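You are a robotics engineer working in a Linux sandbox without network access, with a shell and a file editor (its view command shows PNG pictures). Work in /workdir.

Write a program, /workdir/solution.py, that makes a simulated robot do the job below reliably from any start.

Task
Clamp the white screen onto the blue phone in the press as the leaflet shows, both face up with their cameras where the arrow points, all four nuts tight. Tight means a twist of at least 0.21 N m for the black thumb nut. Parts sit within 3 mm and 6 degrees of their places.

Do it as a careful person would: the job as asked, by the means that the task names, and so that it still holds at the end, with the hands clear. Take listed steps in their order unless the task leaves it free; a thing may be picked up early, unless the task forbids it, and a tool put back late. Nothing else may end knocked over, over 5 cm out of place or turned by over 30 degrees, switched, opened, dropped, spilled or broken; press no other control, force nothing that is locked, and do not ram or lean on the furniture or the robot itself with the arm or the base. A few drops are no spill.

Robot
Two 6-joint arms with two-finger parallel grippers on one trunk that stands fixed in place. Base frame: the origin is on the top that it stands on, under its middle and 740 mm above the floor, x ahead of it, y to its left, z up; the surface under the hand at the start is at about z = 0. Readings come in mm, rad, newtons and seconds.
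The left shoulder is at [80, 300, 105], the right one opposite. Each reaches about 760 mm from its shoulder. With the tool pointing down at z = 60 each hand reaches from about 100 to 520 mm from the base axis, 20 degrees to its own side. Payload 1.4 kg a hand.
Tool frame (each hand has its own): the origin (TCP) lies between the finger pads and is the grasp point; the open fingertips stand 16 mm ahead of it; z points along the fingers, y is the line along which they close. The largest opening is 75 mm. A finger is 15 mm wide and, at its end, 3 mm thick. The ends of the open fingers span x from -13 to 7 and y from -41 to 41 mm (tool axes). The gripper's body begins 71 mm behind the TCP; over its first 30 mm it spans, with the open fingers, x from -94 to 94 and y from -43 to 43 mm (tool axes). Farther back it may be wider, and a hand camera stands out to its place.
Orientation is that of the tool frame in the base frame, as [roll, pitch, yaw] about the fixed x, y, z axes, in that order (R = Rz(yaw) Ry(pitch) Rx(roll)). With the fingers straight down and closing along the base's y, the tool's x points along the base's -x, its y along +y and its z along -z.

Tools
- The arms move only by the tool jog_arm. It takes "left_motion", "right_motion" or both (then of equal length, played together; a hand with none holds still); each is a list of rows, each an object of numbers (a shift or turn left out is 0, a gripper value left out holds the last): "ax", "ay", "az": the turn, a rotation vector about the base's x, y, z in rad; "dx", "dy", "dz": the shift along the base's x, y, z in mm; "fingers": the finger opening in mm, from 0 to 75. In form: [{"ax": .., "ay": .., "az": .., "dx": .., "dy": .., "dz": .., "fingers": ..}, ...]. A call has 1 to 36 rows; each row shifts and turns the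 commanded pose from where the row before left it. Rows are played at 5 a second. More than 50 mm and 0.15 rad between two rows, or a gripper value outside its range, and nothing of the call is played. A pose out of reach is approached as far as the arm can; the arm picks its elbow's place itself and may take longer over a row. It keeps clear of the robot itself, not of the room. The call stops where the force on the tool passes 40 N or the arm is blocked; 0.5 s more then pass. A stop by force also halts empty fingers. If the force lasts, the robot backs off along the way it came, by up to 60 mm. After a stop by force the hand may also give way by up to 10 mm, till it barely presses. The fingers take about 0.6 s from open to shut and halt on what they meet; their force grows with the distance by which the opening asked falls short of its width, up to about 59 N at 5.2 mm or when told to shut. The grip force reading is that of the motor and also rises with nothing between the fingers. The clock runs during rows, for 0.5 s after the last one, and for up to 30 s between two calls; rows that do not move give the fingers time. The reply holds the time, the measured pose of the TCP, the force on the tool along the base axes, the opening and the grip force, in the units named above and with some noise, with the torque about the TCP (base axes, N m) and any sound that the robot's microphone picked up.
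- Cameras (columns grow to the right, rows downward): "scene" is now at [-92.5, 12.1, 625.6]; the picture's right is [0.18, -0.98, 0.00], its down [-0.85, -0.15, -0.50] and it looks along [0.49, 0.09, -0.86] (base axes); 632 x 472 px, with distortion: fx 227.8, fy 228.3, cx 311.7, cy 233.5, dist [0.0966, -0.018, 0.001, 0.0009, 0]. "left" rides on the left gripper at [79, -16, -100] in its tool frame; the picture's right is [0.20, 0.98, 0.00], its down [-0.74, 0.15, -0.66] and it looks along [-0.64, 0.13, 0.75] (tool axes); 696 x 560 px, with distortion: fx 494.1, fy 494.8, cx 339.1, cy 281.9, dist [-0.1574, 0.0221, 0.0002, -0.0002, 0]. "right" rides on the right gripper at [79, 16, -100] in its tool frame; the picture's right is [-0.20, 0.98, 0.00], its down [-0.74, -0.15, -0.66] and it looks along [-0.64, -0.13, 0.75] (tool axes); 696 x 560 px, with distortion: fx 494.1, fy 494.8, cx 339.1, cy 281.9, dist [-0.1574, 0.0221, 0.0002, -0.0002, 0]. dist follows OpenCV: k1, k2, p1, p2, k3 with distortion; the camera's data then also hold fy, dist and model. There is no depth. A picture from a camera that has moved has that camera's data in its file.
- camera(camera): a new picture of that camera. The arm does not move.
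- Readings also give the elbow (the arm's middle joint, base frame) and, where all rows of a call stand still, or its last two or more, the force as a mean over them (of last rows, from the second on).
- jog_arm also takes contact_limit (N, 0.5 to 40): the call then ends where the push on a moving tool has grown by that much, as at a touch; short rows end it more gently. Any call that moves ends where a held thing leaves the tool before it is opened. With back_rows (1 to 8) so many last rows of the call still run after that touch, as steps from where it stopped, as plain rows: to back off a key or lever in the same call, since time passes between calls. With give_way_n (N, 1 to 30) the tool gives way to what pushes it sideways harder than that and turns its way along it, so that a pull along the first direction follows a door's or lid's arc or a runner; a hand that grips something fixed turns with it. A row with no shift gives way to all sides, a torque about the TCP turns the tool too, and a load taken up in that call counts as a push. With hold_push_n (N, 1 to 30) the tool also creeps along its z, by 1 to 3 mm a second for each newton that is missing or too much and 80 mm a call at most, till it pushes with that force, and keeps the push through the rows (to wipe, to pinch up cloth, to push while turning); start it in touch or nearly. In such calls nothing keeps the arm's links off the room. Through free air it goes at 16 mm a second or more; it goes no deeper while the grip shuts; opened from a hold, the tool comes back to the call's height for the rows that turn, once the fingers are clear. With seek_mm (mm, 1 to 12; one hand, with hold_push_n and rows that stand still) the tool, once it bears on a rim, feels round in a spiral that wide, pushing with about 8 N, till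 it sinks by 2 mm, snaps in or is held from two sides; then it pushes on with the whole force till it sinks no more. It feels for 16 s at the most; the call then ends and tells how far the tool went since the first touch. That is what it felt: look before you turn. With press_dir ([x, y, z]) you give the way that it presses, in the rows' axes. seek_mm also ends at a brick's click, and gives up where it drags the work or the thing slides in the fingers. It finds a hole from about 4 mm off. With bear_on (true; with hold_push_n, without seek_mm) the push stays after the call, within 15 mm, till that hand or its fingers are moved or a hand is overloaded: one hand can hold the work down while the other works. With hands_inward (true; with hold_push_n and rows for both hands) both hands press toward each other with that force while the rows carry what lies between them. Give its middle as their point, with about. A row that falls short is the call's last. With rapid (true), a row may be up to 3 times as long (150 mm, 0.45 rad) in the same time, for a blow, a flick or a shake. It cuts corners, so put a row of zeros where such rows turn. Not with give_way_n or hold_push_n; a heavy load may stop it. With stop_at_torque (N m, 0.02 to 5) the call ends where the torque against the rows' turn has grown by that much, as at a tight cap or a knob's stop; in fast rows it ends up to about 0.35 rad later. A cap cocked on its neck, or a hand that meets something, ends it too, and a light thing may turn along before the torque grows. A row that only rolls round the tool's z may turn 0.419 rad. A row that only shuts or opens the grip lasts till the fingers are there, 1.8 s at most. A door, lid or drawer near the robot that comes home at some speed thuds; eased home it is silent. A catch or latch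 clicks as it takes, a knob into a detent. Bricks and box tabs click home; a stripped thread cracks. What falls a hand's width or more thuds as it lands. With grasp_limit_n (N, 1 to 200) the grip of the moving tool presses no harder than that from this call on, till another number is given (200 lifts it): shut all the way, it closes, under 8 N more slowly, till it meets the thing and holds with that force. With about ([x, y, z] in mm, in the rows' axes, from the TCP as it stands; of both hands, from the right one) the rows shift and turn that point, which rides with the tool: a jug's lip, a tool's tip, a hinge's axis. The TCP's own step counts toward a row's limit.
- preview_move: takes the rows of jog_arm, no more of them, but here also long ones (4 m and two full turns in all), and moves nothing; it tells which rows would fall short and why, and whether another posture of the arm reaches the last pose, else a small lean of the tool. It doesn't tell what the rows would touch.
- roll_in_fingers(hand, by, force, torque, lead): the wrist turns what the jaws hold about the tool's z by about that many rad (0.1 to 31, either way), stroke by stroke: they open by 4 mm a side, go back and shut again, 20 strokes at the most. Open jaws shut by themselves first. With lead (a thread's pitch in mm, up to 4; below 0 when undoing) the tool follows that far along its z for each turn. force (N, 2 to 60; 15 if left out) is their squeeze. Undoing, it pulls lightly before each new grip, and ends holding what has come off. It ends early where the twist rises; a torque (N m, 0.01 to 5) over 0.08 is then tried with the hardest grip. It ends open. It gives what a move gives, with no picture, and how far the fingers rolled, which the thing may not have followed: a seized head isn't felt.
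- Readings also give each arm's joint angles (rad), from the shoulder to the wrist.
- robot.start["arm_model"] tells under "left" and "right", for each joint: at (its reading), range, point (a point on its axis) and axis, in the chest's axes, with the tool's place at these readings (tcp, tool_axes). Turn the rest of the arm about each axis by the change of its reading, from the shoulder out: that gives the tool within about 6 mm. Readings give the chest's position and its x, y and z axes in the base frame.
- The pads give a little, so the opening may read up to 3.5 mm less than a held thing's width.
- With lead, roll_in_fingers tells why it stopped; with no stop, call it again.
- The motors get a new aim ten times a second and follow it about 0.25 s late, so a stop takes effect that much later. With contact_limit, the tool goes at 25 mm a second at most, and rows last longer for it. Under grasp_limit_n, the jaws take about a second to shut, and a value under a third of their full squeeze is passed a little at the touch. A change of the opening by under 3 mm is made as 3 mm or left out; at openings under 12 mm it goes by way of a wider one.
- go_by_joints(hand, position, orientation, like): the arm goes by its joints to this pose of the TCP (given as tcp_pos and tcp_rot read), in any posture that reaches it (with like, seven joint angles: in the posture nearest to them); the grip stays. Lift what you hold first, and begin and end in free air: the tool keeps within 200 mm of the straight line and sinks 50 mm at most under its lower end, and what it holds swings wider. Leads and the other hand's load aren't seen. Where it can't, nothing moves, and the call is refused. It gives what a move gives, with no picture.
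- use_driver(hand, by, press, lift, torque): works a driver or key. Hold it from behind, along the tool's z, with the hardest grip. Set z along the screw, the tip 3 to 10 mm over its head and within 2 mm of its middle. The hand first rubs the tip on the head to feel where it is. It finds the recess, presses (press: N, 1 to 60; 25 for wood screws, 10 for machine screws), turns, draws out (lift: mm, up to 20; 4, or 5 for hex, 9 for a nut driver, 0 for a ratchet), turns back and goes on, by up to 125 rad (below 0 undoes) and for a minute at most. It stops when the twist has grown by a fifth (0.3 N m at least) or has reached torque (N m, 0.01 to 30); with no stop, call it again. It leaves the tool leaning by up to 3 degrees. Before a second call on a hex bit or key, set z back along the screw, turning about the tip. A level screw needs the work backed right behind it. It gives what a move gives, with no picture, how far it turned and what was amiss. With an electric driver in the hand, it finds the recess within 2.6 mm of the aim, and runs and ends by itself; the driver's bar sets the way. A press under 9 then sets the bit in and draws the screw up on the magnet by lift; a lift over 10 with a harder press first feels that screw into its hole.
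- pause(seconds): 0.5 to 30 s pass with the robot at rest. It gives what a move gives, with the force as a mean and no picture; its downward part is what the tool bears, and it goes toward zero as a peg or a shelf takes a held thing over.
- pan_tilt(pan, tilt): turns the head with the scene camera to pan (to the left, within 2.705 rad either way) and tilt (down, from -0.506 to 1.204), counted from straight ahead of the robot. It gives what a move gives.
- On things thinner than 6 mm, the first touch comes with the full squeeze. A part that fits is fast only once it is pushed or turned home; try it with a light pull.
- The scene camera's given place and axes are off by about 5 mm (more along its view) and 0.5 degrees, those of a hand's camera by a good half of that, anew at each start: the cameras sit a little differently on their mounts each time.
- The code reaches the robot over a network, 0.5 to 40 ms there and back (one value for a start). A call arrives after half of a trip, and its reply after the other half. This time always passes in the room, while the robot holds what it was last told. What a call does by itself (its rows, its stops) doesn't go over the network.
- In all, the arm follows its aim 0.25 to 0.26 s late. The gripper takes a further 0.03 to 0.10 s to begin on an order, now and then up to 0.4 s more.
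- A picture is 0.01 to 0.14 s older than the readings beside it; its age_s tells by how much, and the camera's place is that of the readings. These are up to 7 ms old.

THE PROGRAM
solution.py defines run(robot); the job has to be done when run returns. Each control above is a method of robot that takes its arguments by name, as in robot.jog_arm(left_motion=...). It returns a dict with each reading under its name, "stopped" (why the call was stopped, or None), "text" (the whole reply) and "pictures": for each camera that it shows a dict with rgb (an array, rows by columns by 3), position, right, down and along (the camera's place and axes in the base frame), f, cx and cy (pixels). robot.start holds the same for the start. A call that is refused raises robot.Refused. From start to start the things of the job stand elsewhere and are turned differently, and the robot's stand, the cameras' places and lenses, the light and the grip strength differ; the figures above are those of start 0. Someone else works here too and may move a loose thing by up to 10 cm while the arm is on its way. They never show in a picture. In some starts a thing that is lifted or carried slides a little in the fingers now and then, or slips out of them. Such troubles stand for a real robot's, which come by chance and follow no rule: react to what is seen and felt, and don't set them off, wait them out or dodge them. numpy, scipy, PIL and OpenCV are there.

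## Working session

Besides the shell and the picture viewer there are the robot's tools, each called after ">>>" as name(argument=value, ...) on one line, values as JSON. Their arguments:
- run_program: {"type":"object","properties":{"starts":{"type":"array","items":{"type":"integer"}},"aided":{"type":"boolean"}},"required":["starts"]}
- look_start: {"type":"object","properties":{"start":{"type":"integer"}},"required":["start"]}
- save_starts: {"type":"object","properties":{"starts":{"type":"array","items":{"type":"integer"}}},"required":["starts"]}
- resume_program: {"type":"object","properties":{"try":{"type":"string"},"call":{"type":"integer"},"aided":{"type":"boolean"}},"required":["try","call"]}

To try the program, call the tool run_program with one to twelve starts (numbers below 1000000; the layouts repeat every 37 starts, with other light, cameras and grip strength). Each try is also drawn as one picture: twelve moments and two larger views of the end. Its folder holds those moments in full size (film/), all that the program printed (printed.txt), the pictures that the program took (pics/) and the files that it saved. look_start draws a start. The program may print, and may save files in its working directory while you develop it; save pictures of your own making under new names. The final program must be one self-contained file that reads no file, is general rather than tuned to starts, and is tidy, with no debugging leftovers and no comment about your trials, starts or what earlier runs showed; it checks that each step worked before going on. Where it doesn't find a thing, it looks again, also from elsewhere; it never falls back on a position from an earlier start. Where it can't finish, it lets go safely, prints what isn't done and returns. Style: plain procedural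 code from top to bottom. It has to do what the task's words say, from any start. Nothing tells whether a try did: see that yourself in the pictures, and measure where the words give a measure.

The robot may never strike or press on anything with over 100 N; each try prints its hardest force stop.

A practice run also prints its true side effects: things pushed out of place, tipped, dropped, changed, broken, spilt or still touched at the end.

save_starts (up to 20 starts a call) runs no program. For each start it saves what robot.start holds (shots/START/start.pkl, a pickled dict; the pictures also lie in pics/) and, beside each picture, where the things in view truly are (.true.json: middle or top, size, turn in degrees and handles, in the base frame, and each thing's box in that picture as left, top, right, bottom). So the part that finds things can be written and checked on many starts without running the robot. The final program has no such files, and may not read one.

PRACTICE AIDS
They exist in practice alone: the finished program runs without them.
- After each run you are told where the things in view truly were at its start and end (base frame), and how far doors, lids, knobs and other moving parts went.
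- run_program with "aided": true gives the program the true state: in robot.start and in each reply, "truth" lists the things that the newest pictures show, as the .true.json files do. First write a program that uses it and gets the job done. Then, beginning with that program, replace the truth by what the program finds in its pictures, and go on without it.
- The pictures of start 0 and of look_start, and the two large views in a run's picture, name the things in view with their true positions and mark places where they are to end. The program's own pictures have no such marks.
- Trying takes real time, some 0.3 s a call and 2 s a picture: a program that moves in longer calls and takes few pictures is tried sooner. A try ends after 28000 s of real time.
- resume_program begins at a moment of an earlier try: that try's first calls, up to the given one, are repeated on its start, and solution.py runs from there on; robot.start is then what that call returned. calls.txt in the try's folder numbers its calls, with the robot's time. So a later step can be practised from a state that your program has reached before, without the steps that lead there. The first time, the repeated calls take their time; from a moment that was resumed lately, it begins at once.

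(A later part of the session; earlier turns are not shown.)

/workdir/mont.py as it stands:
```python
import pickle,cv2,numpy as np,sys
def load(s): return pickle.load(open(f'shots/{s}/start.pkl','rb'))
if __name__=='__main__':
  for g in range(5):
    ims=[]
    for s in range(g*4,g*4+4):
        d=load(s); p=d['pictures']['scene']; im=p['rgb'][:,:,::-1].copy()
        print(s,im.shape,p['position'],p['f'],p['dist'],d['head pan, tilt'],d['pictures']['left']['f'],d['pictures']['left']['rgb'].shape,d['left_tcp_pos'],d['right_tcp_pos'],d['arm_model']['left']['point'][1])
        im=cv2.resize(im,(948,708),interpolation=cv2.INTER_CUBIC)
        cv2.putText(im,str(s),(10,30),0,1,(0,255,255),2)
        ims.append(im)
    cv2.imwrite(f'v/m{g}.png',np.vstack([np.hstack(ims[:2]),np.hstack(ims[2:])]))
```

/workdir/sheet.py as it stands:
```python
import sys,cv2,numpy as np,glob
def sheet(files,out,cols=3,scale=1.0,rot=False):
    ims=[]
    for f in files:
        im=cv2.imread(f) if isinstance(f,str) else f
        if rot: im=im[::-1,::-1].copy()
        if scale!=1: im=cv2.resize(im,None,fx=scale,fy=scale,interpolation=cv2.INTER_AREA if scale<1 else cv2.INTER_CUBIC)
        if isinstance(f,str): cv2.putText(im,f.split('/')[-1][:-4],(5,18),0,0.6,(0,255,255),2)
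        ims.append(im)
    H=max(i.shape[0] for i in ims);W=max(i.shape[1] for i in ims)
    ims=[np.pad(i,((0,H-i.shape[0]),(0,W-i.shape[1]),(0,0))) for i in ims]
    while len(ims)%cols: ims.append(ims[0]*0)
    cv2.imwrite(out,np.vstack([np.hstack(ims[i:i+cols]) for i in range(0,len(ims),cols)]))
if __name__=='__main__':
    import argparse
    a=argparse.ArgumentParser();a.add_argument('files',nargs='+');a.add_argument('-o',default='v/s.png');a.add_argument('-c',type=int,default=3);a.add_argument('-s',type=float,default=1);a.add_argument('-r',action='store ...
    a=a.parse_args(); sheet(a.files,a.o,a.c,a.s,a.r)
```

>>> run_program(starts=[0])

```text
start 0: the program ran to its end; ended at 106 s after 91 calls; force stops 0; side effects: none; picture: runs/008_start0/film.png
truly, at the start (base frame, mm): corner stop middle [557.0, 252.0, 7.0], turned 171.0 degrees; corner stop middle [176.0, 160.0, 7.0], turned 20.0 degrees; corner stop middle [358.0, 262.0, 7.0], turned -137.0 degrees; corner stop middle [170.0, -25.0, 7.0], turned -74.0 degrees; blue phone body middle [436.0, 255.0, 15.0], turned -89.0 degrees; white screen middle [440.0, 94.0, 12.0], turned -95.0 degrees; yellow foam pad middle [320.0, 432.0, 5.0], turned -42.0 degrees; red press plate middle [476.0, -317.0, 17.0], turned -5.0 degrees; rubber spring middle [173.0, 68.0, 6.0], turned 103.0 degrees; rubber spring middle [227.0, -330.0, 6.0], turned -16.0 degrees; rubber spring middle [318.0, -381.0, 6.0], turned 92.0 degrees; rubber spring middle [189.0, -194.0, 6.0], turned 2.0 degrees; black thumb nut middle [258.0, -209.0, 7.0], turned -111.0 degrees; black thumb nut middle [249.0, -8.0, 7.0], turned 90.0 degrees; black thumb nut middle [235.0, -109.0, 7.0], turned -70.0 degrees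; black thumb nut middle [249.0, -274.0, 7.0], turned 168.0 degrees
truly, at the end (base frame, mm): corner stop middle [557.0, 252.0, 7.0], turned 171.0 degrees; corner stop middle [176.0, 160.0, 7.0], turned 20.0 degrees; corner stop middle [358.0, 262.0, 7.0], turned -137.0 degrees; corner stop middle [170.0, -25.0, 7.0], turned -74.0 degrees; blue phone body middle [436.0, 255.0, 15.0], turned -89.0 degrees; white screen middle [440.0, 94.0, 12.0], turned -95.0 degrees; yellow foam pad middle [320.0, 432.0, 5.0], turned -42.0 degrees; red press plate middle [476.0, -317.0, 17.0], turned -5.0 degrees; rubber spring middle [173.0, 68.0, 6.0], turned 103.0 degrees; rubber spring middle [227.0, -330.0, 6.0], turned -16.0 degrees; rubber spring middle [318.0, -381.0, 6.0], turned 92.0 degrees; rubber spring middle [189.0, -194.0, 6.0], turned 2.0 degrees; black thumb nut middle [258.0, -209.0, 7.0], turned -111.0 degrees; black thumb nut middle [249.0, -8.0, 7.0], turned 90.0 degrees; black thumb nut middle [235.0, -109.0, 7.0], turned -70.0 degrees; black thumb nut middle [249.0, -274.0, 7.0], turned 168.0 degrees
plate margin -0.02 [ 465. -361.  139.]
```

```bash
cd /workdir; cat > lg.py <<'E'
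import pickle,numpy as np,cv2
from sheet import sheet
def load(run): return pickle.load(open(f'runs/{run}/log.pkl','rb'))
def pic(l): return l['reply']['pictures'][l['cam']]
def bgr(l,gamma=1,tag=None):
    im=pic(l)['rgb'][::-1,::-1,::-1].copy()
    if gamma!=1: im=(255*(im/255.)**gamma).astype(np.uint8)
    if tag is not None: cv2.putText(im,str(tag),(5,18),0,0.6,(0,255,255),2)
    return im
E
python3 - <<'E'
from lg import *
L=load('008_start0')
sheet([bgr(l,0.6,i) for i,l in enumerate(L) if l['name']=='grip'],'v/s.png',3)
sheet([bgr(l,0.6,i) for i,l in enumerate(L) if l['name']=='fing'][:7:2]+[bgr(l,0.6,i) for i,l in enumerate(L) if l['name']=='fing'][10:14:3],'v/s2.png',3)
sheet([bgr(l,0.8,i) for i,l in enumerate(L) if l['name'] not in('fing','grip')],'v/s3.png',4,0.75)
print([(l['last'][l['cam']+'_finger_gap']) for l in L if l['name']=='fing'])
E
```

```text
[75.1, 59.8, 44.9, 29.9, 19.0, 9.9, 0.0, 75.1, 59.8, 44.9, 29.9, 19.0, 9.9, 0.0]
```

View /workdir/v/s.png

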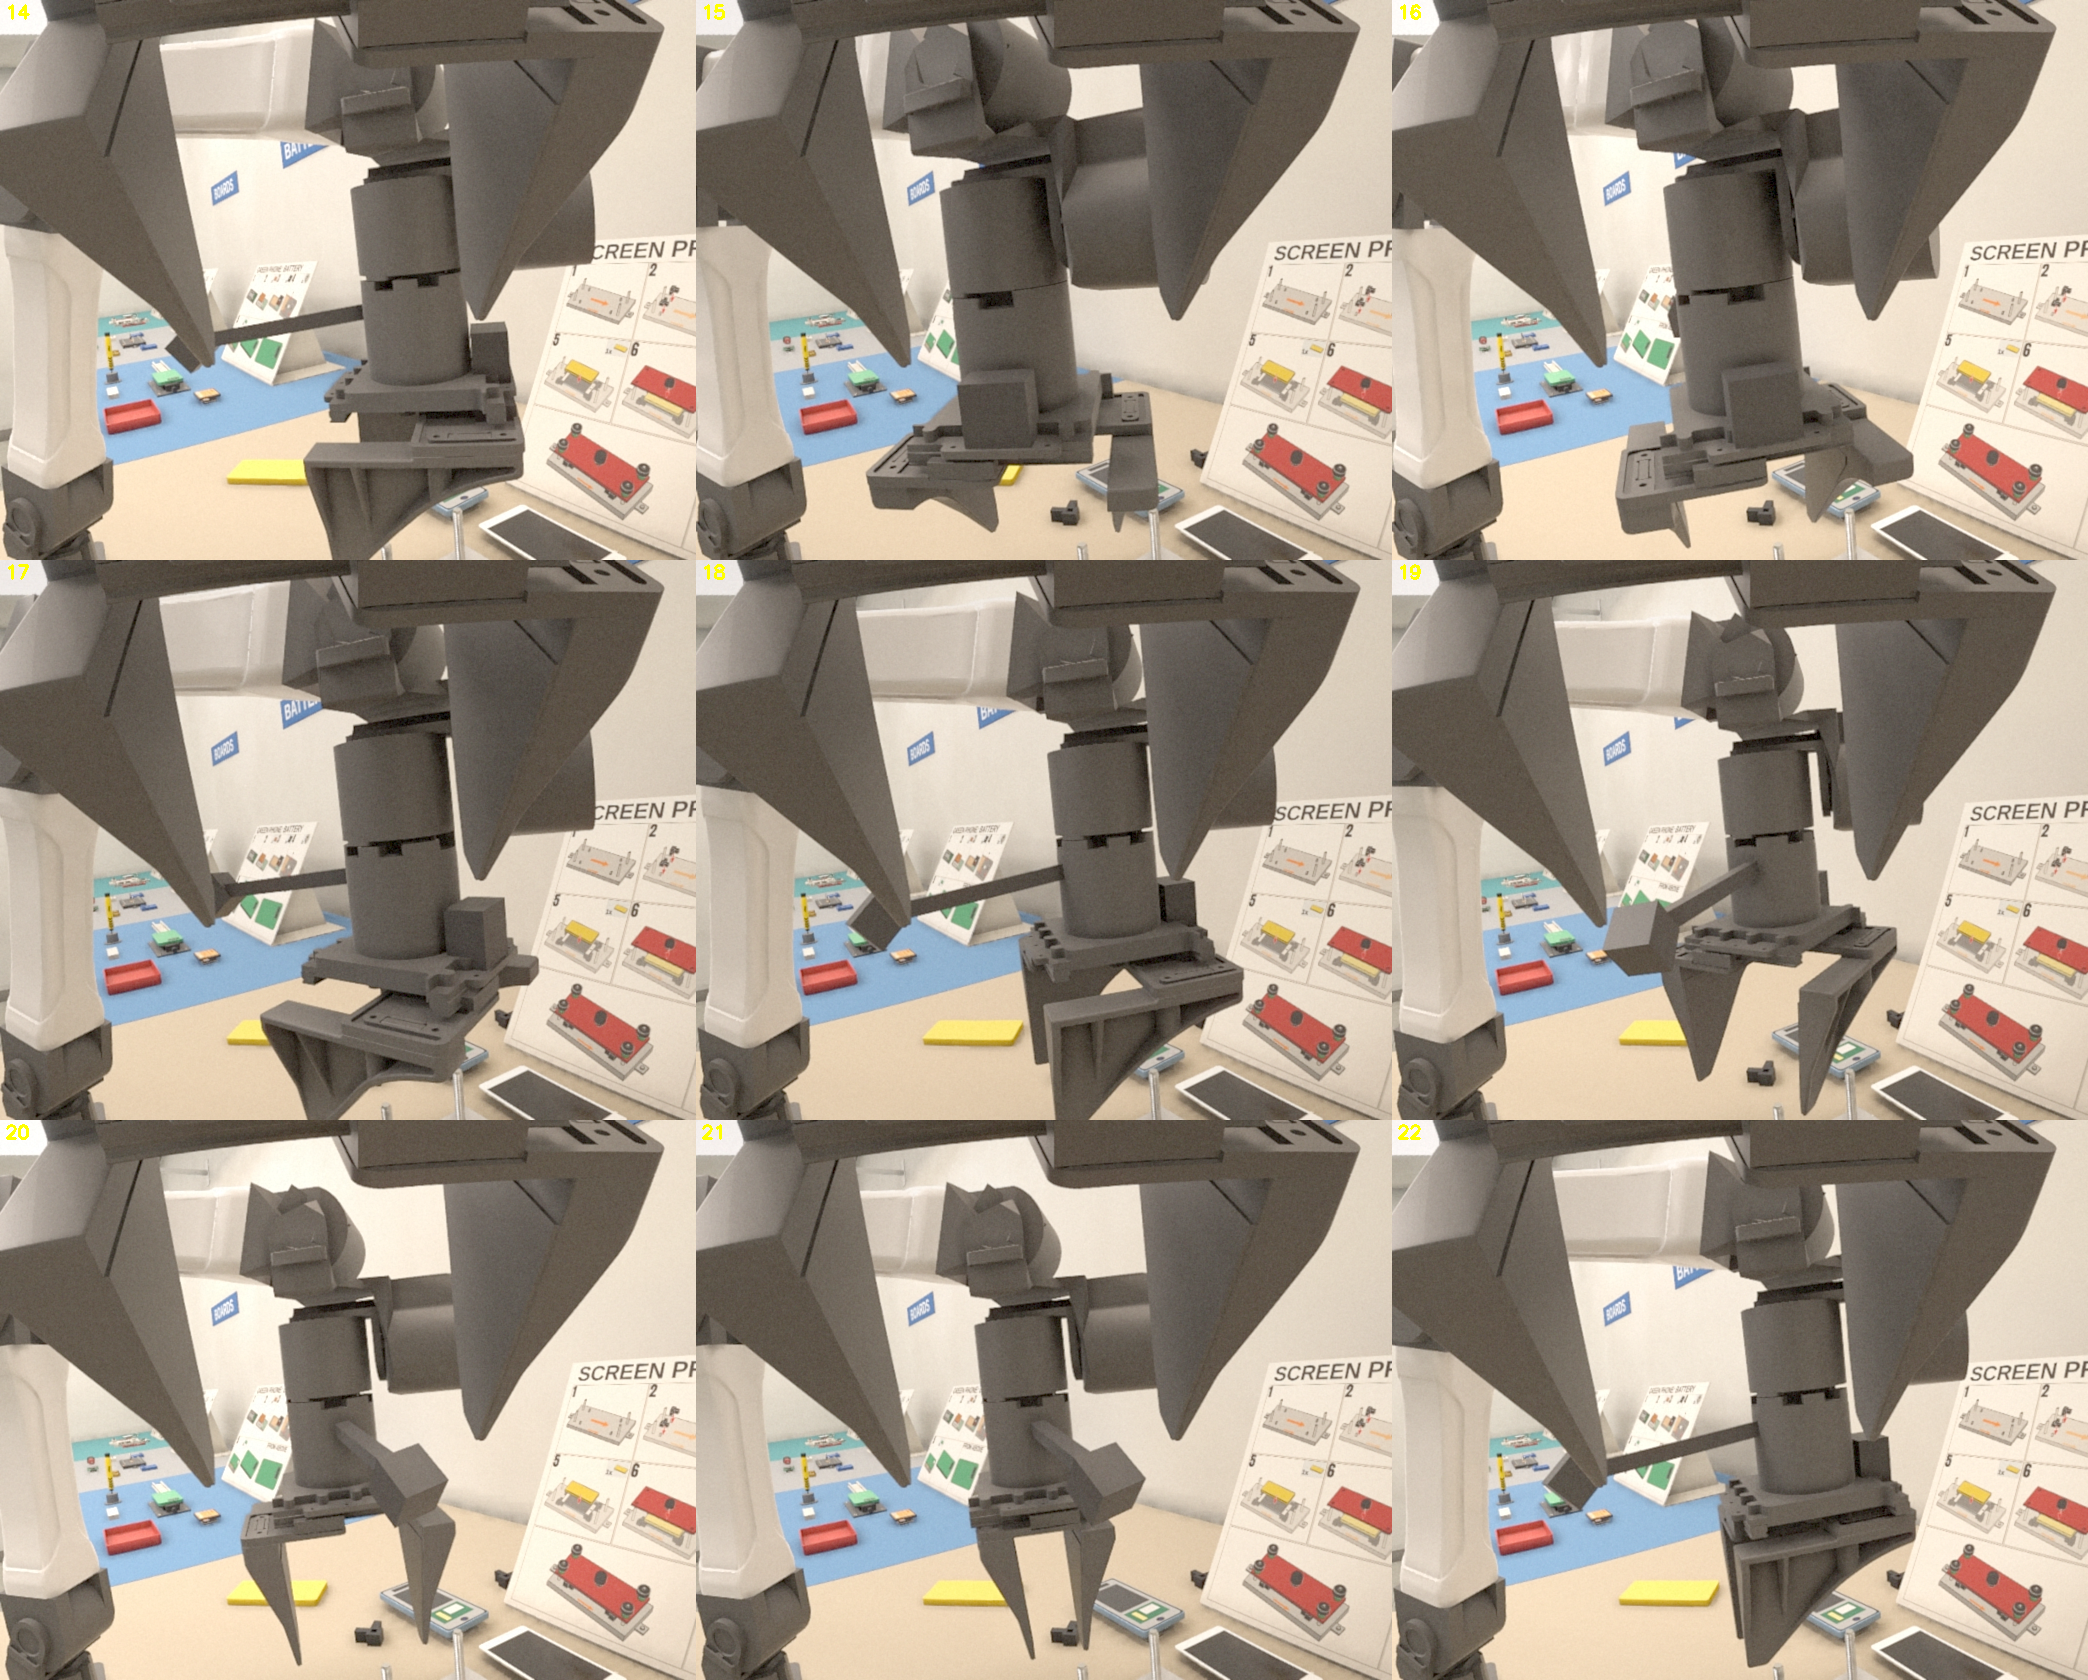

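View /workdir/v/s2.png

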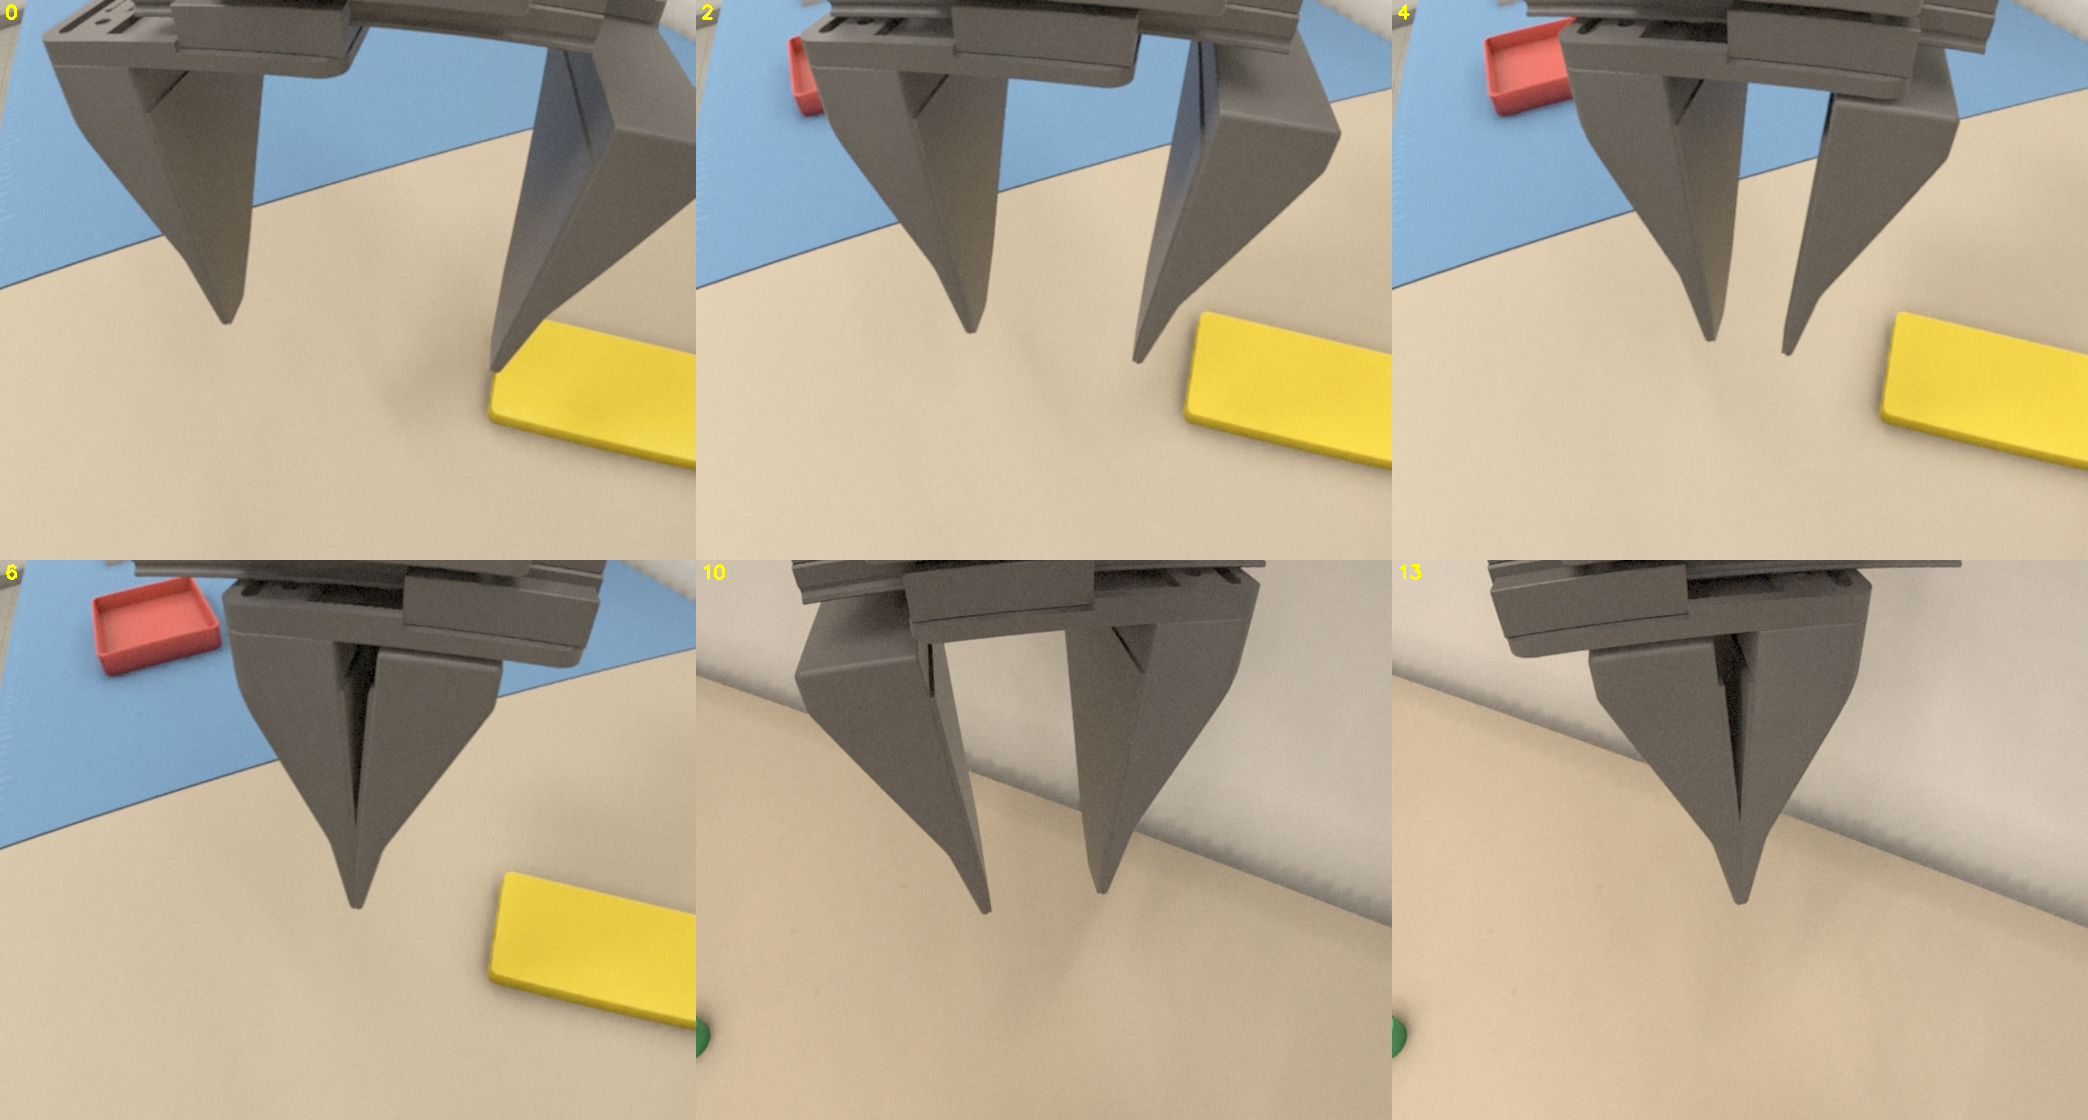

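View /workdir/v/s3.png

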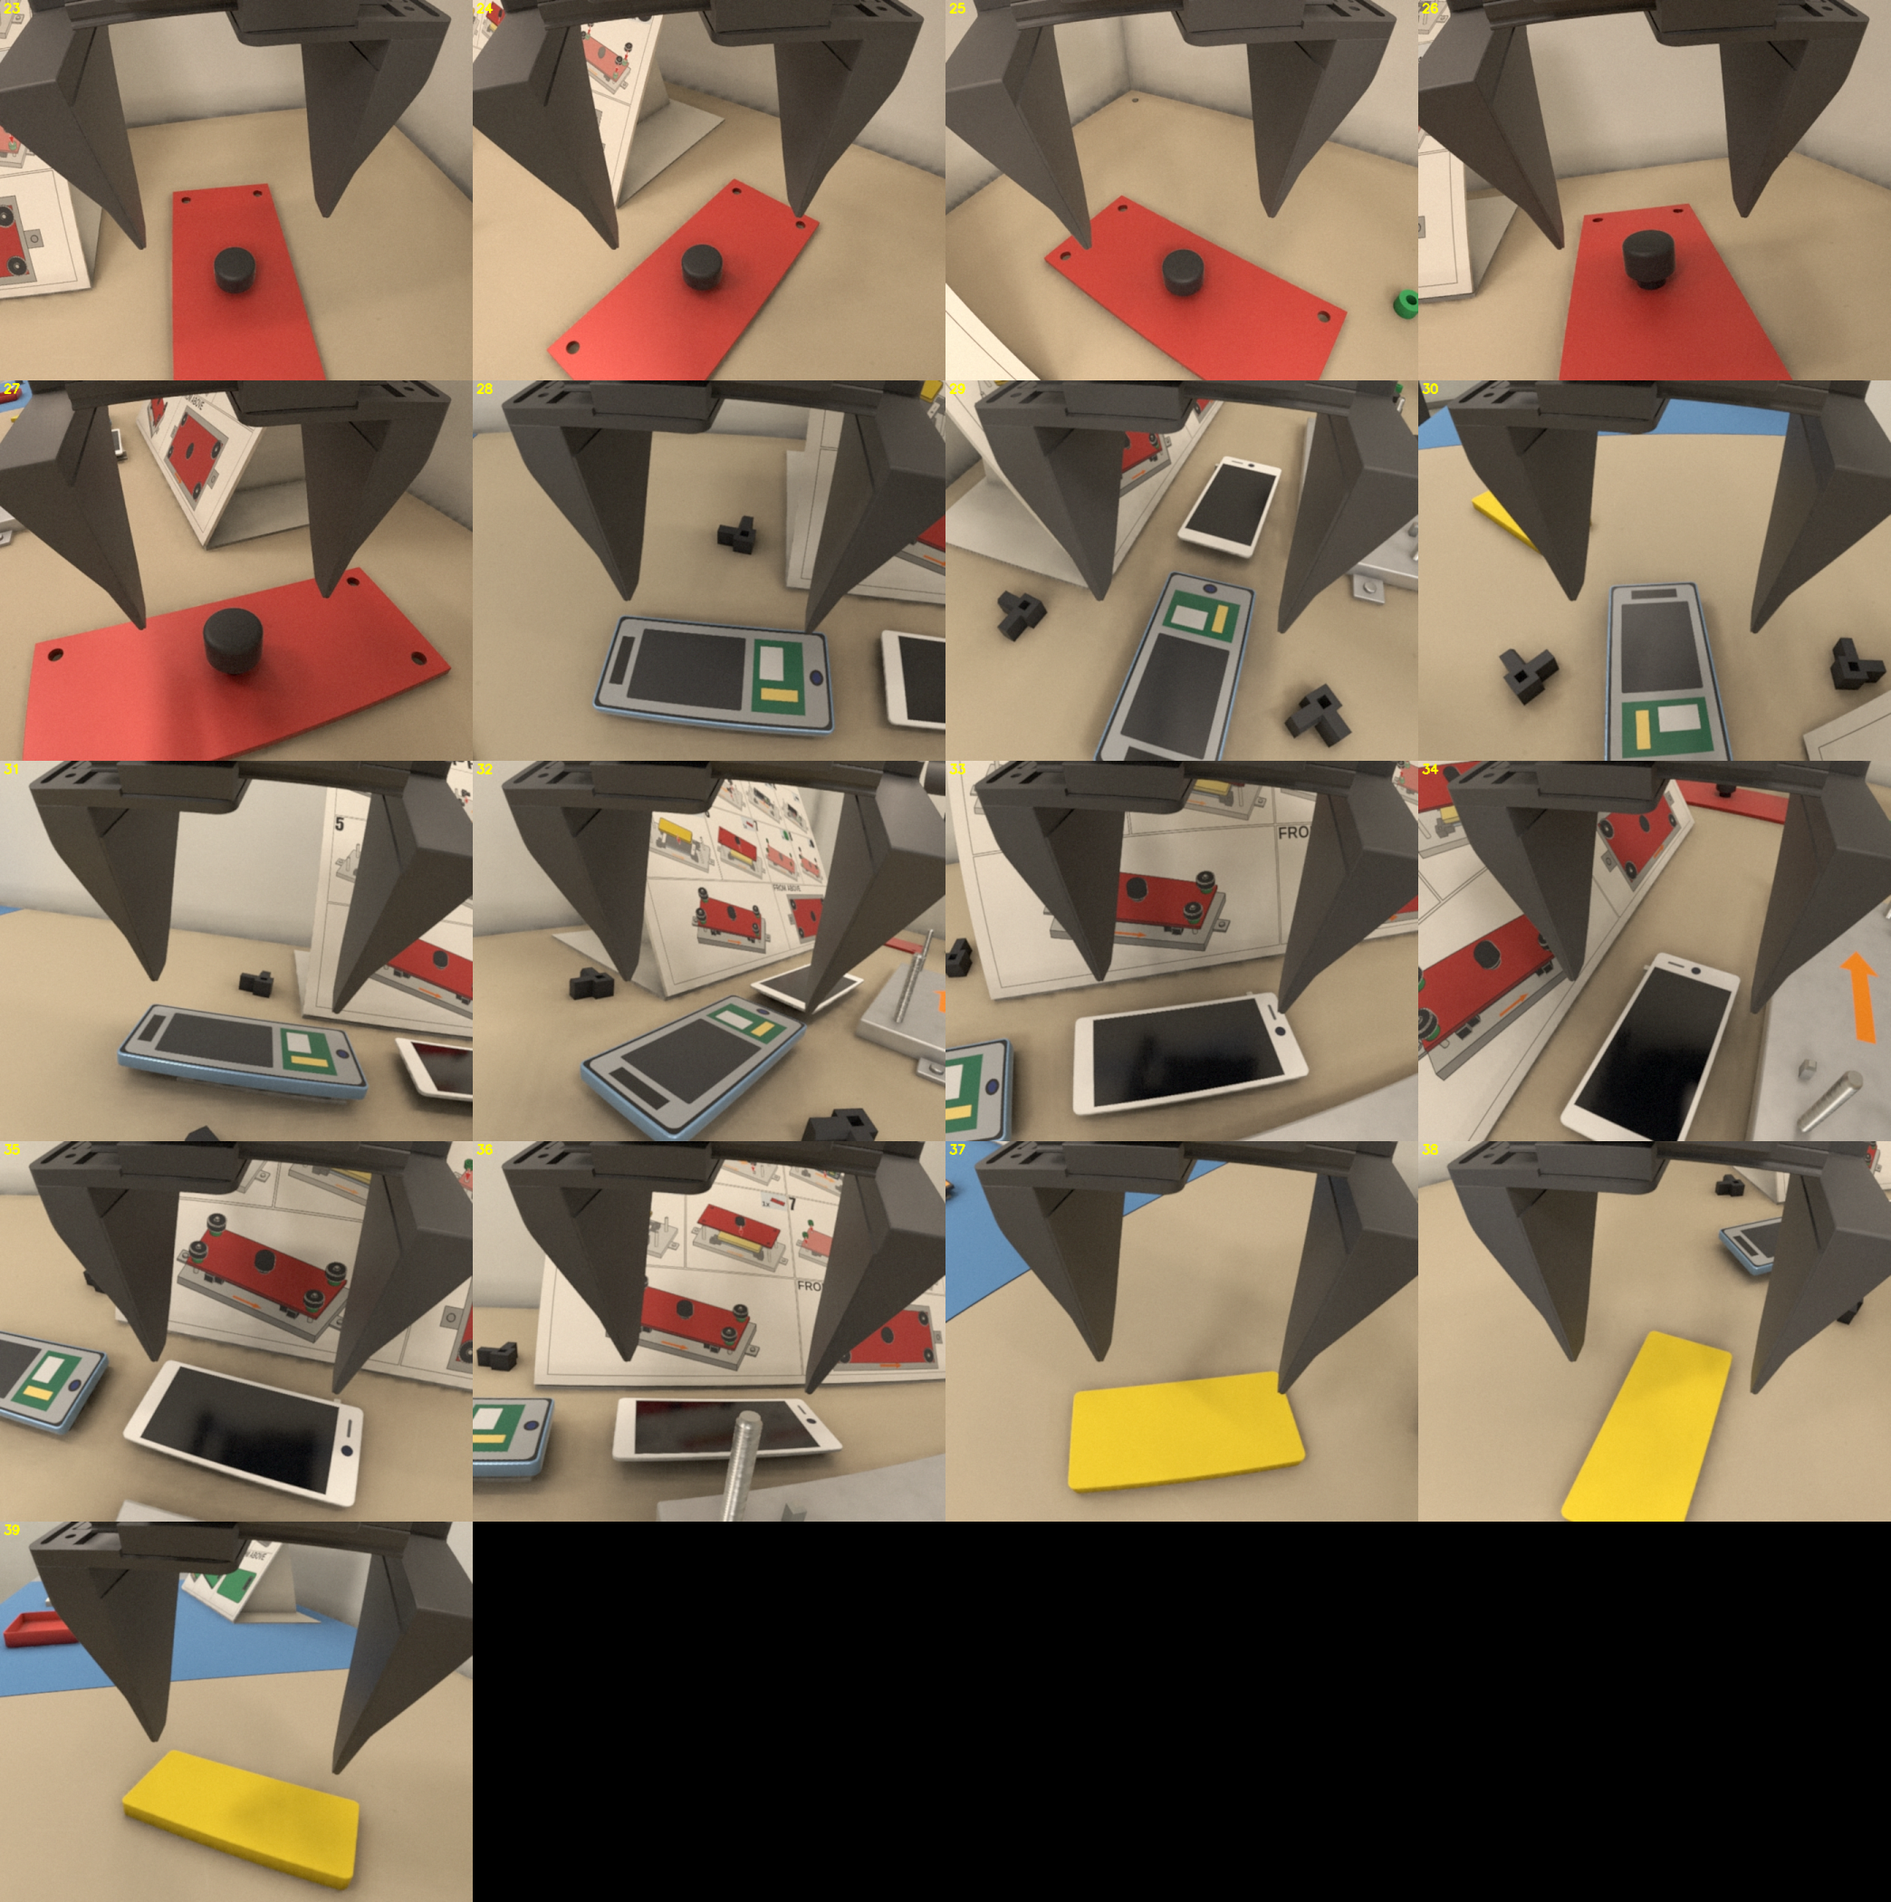

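```bash
cd /workdir; cat > t2.py <<'E'
from mont import *
from scipy.spatial.transform import Rotation as Rot
from sheet import sheet
np.set_printoptions(precision=3,suppress=True,linewidth=200)
A={'left':[], 'right':[]}
for s in range(39):
    d=load(s)
    for h in A:
        p=d['pictures'][h]; R=Rot.from_euler('xyz',d[h+'_tcp_rot']).as_matrix()
        A[h].append(np.r_[R.T@(p['position']-d[h+'_tcp_pos']),R.T@p['right'],R.T@p['down'],R.T@p['along'],p['f'],p['cx'],p['cy'],p['dist'][0]])
for h in A: print(h,np.mean(A[h],0),np.std(A[h],0),sep='\n')
ims=[]
for s in range(12):
    d=load(s)
    im=d['pictures']['left']['rgb'][::-1,::-1,::-1][260:400,180:560].copy()
    cv2.line(im,(47,0),(47,140),(0,0,255),1);cv2.line(im,(0,64),(380,64),(0,0,255),1);cv2.line(im,(316,0),(316,140),(0,0,255),1)
    ims.append(im)
sheet(ims,'v/s.png',3,1.3)
E
python3 t2.py
```

```text
left
[ 78.675 -16.454 -98.927   0.203   0.979  -0.     -0.738   0.153  -0.657  -0.643   0.133   0.754 494.1   339.1   281.9    -0.157]
[0.541 0.543 0.229 0.001 0.    0.001 0.001 0.001 0.001 0.001 0.001 0.001 0.    0.    0.    0.   ]
right
[ 78.654  16.436 -99.823  -0.203   0.979   0.     -0.739  -0.153  -0.657  -0.643  -0.133   0.754 494.1   339.1   281.9    -0.157]
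[0.631 0.679 0.183 0.001 0.    0.001 0.001 0.001 0.001 0.001 0.001 0.001 0.    0.    0.    0.   ]
```

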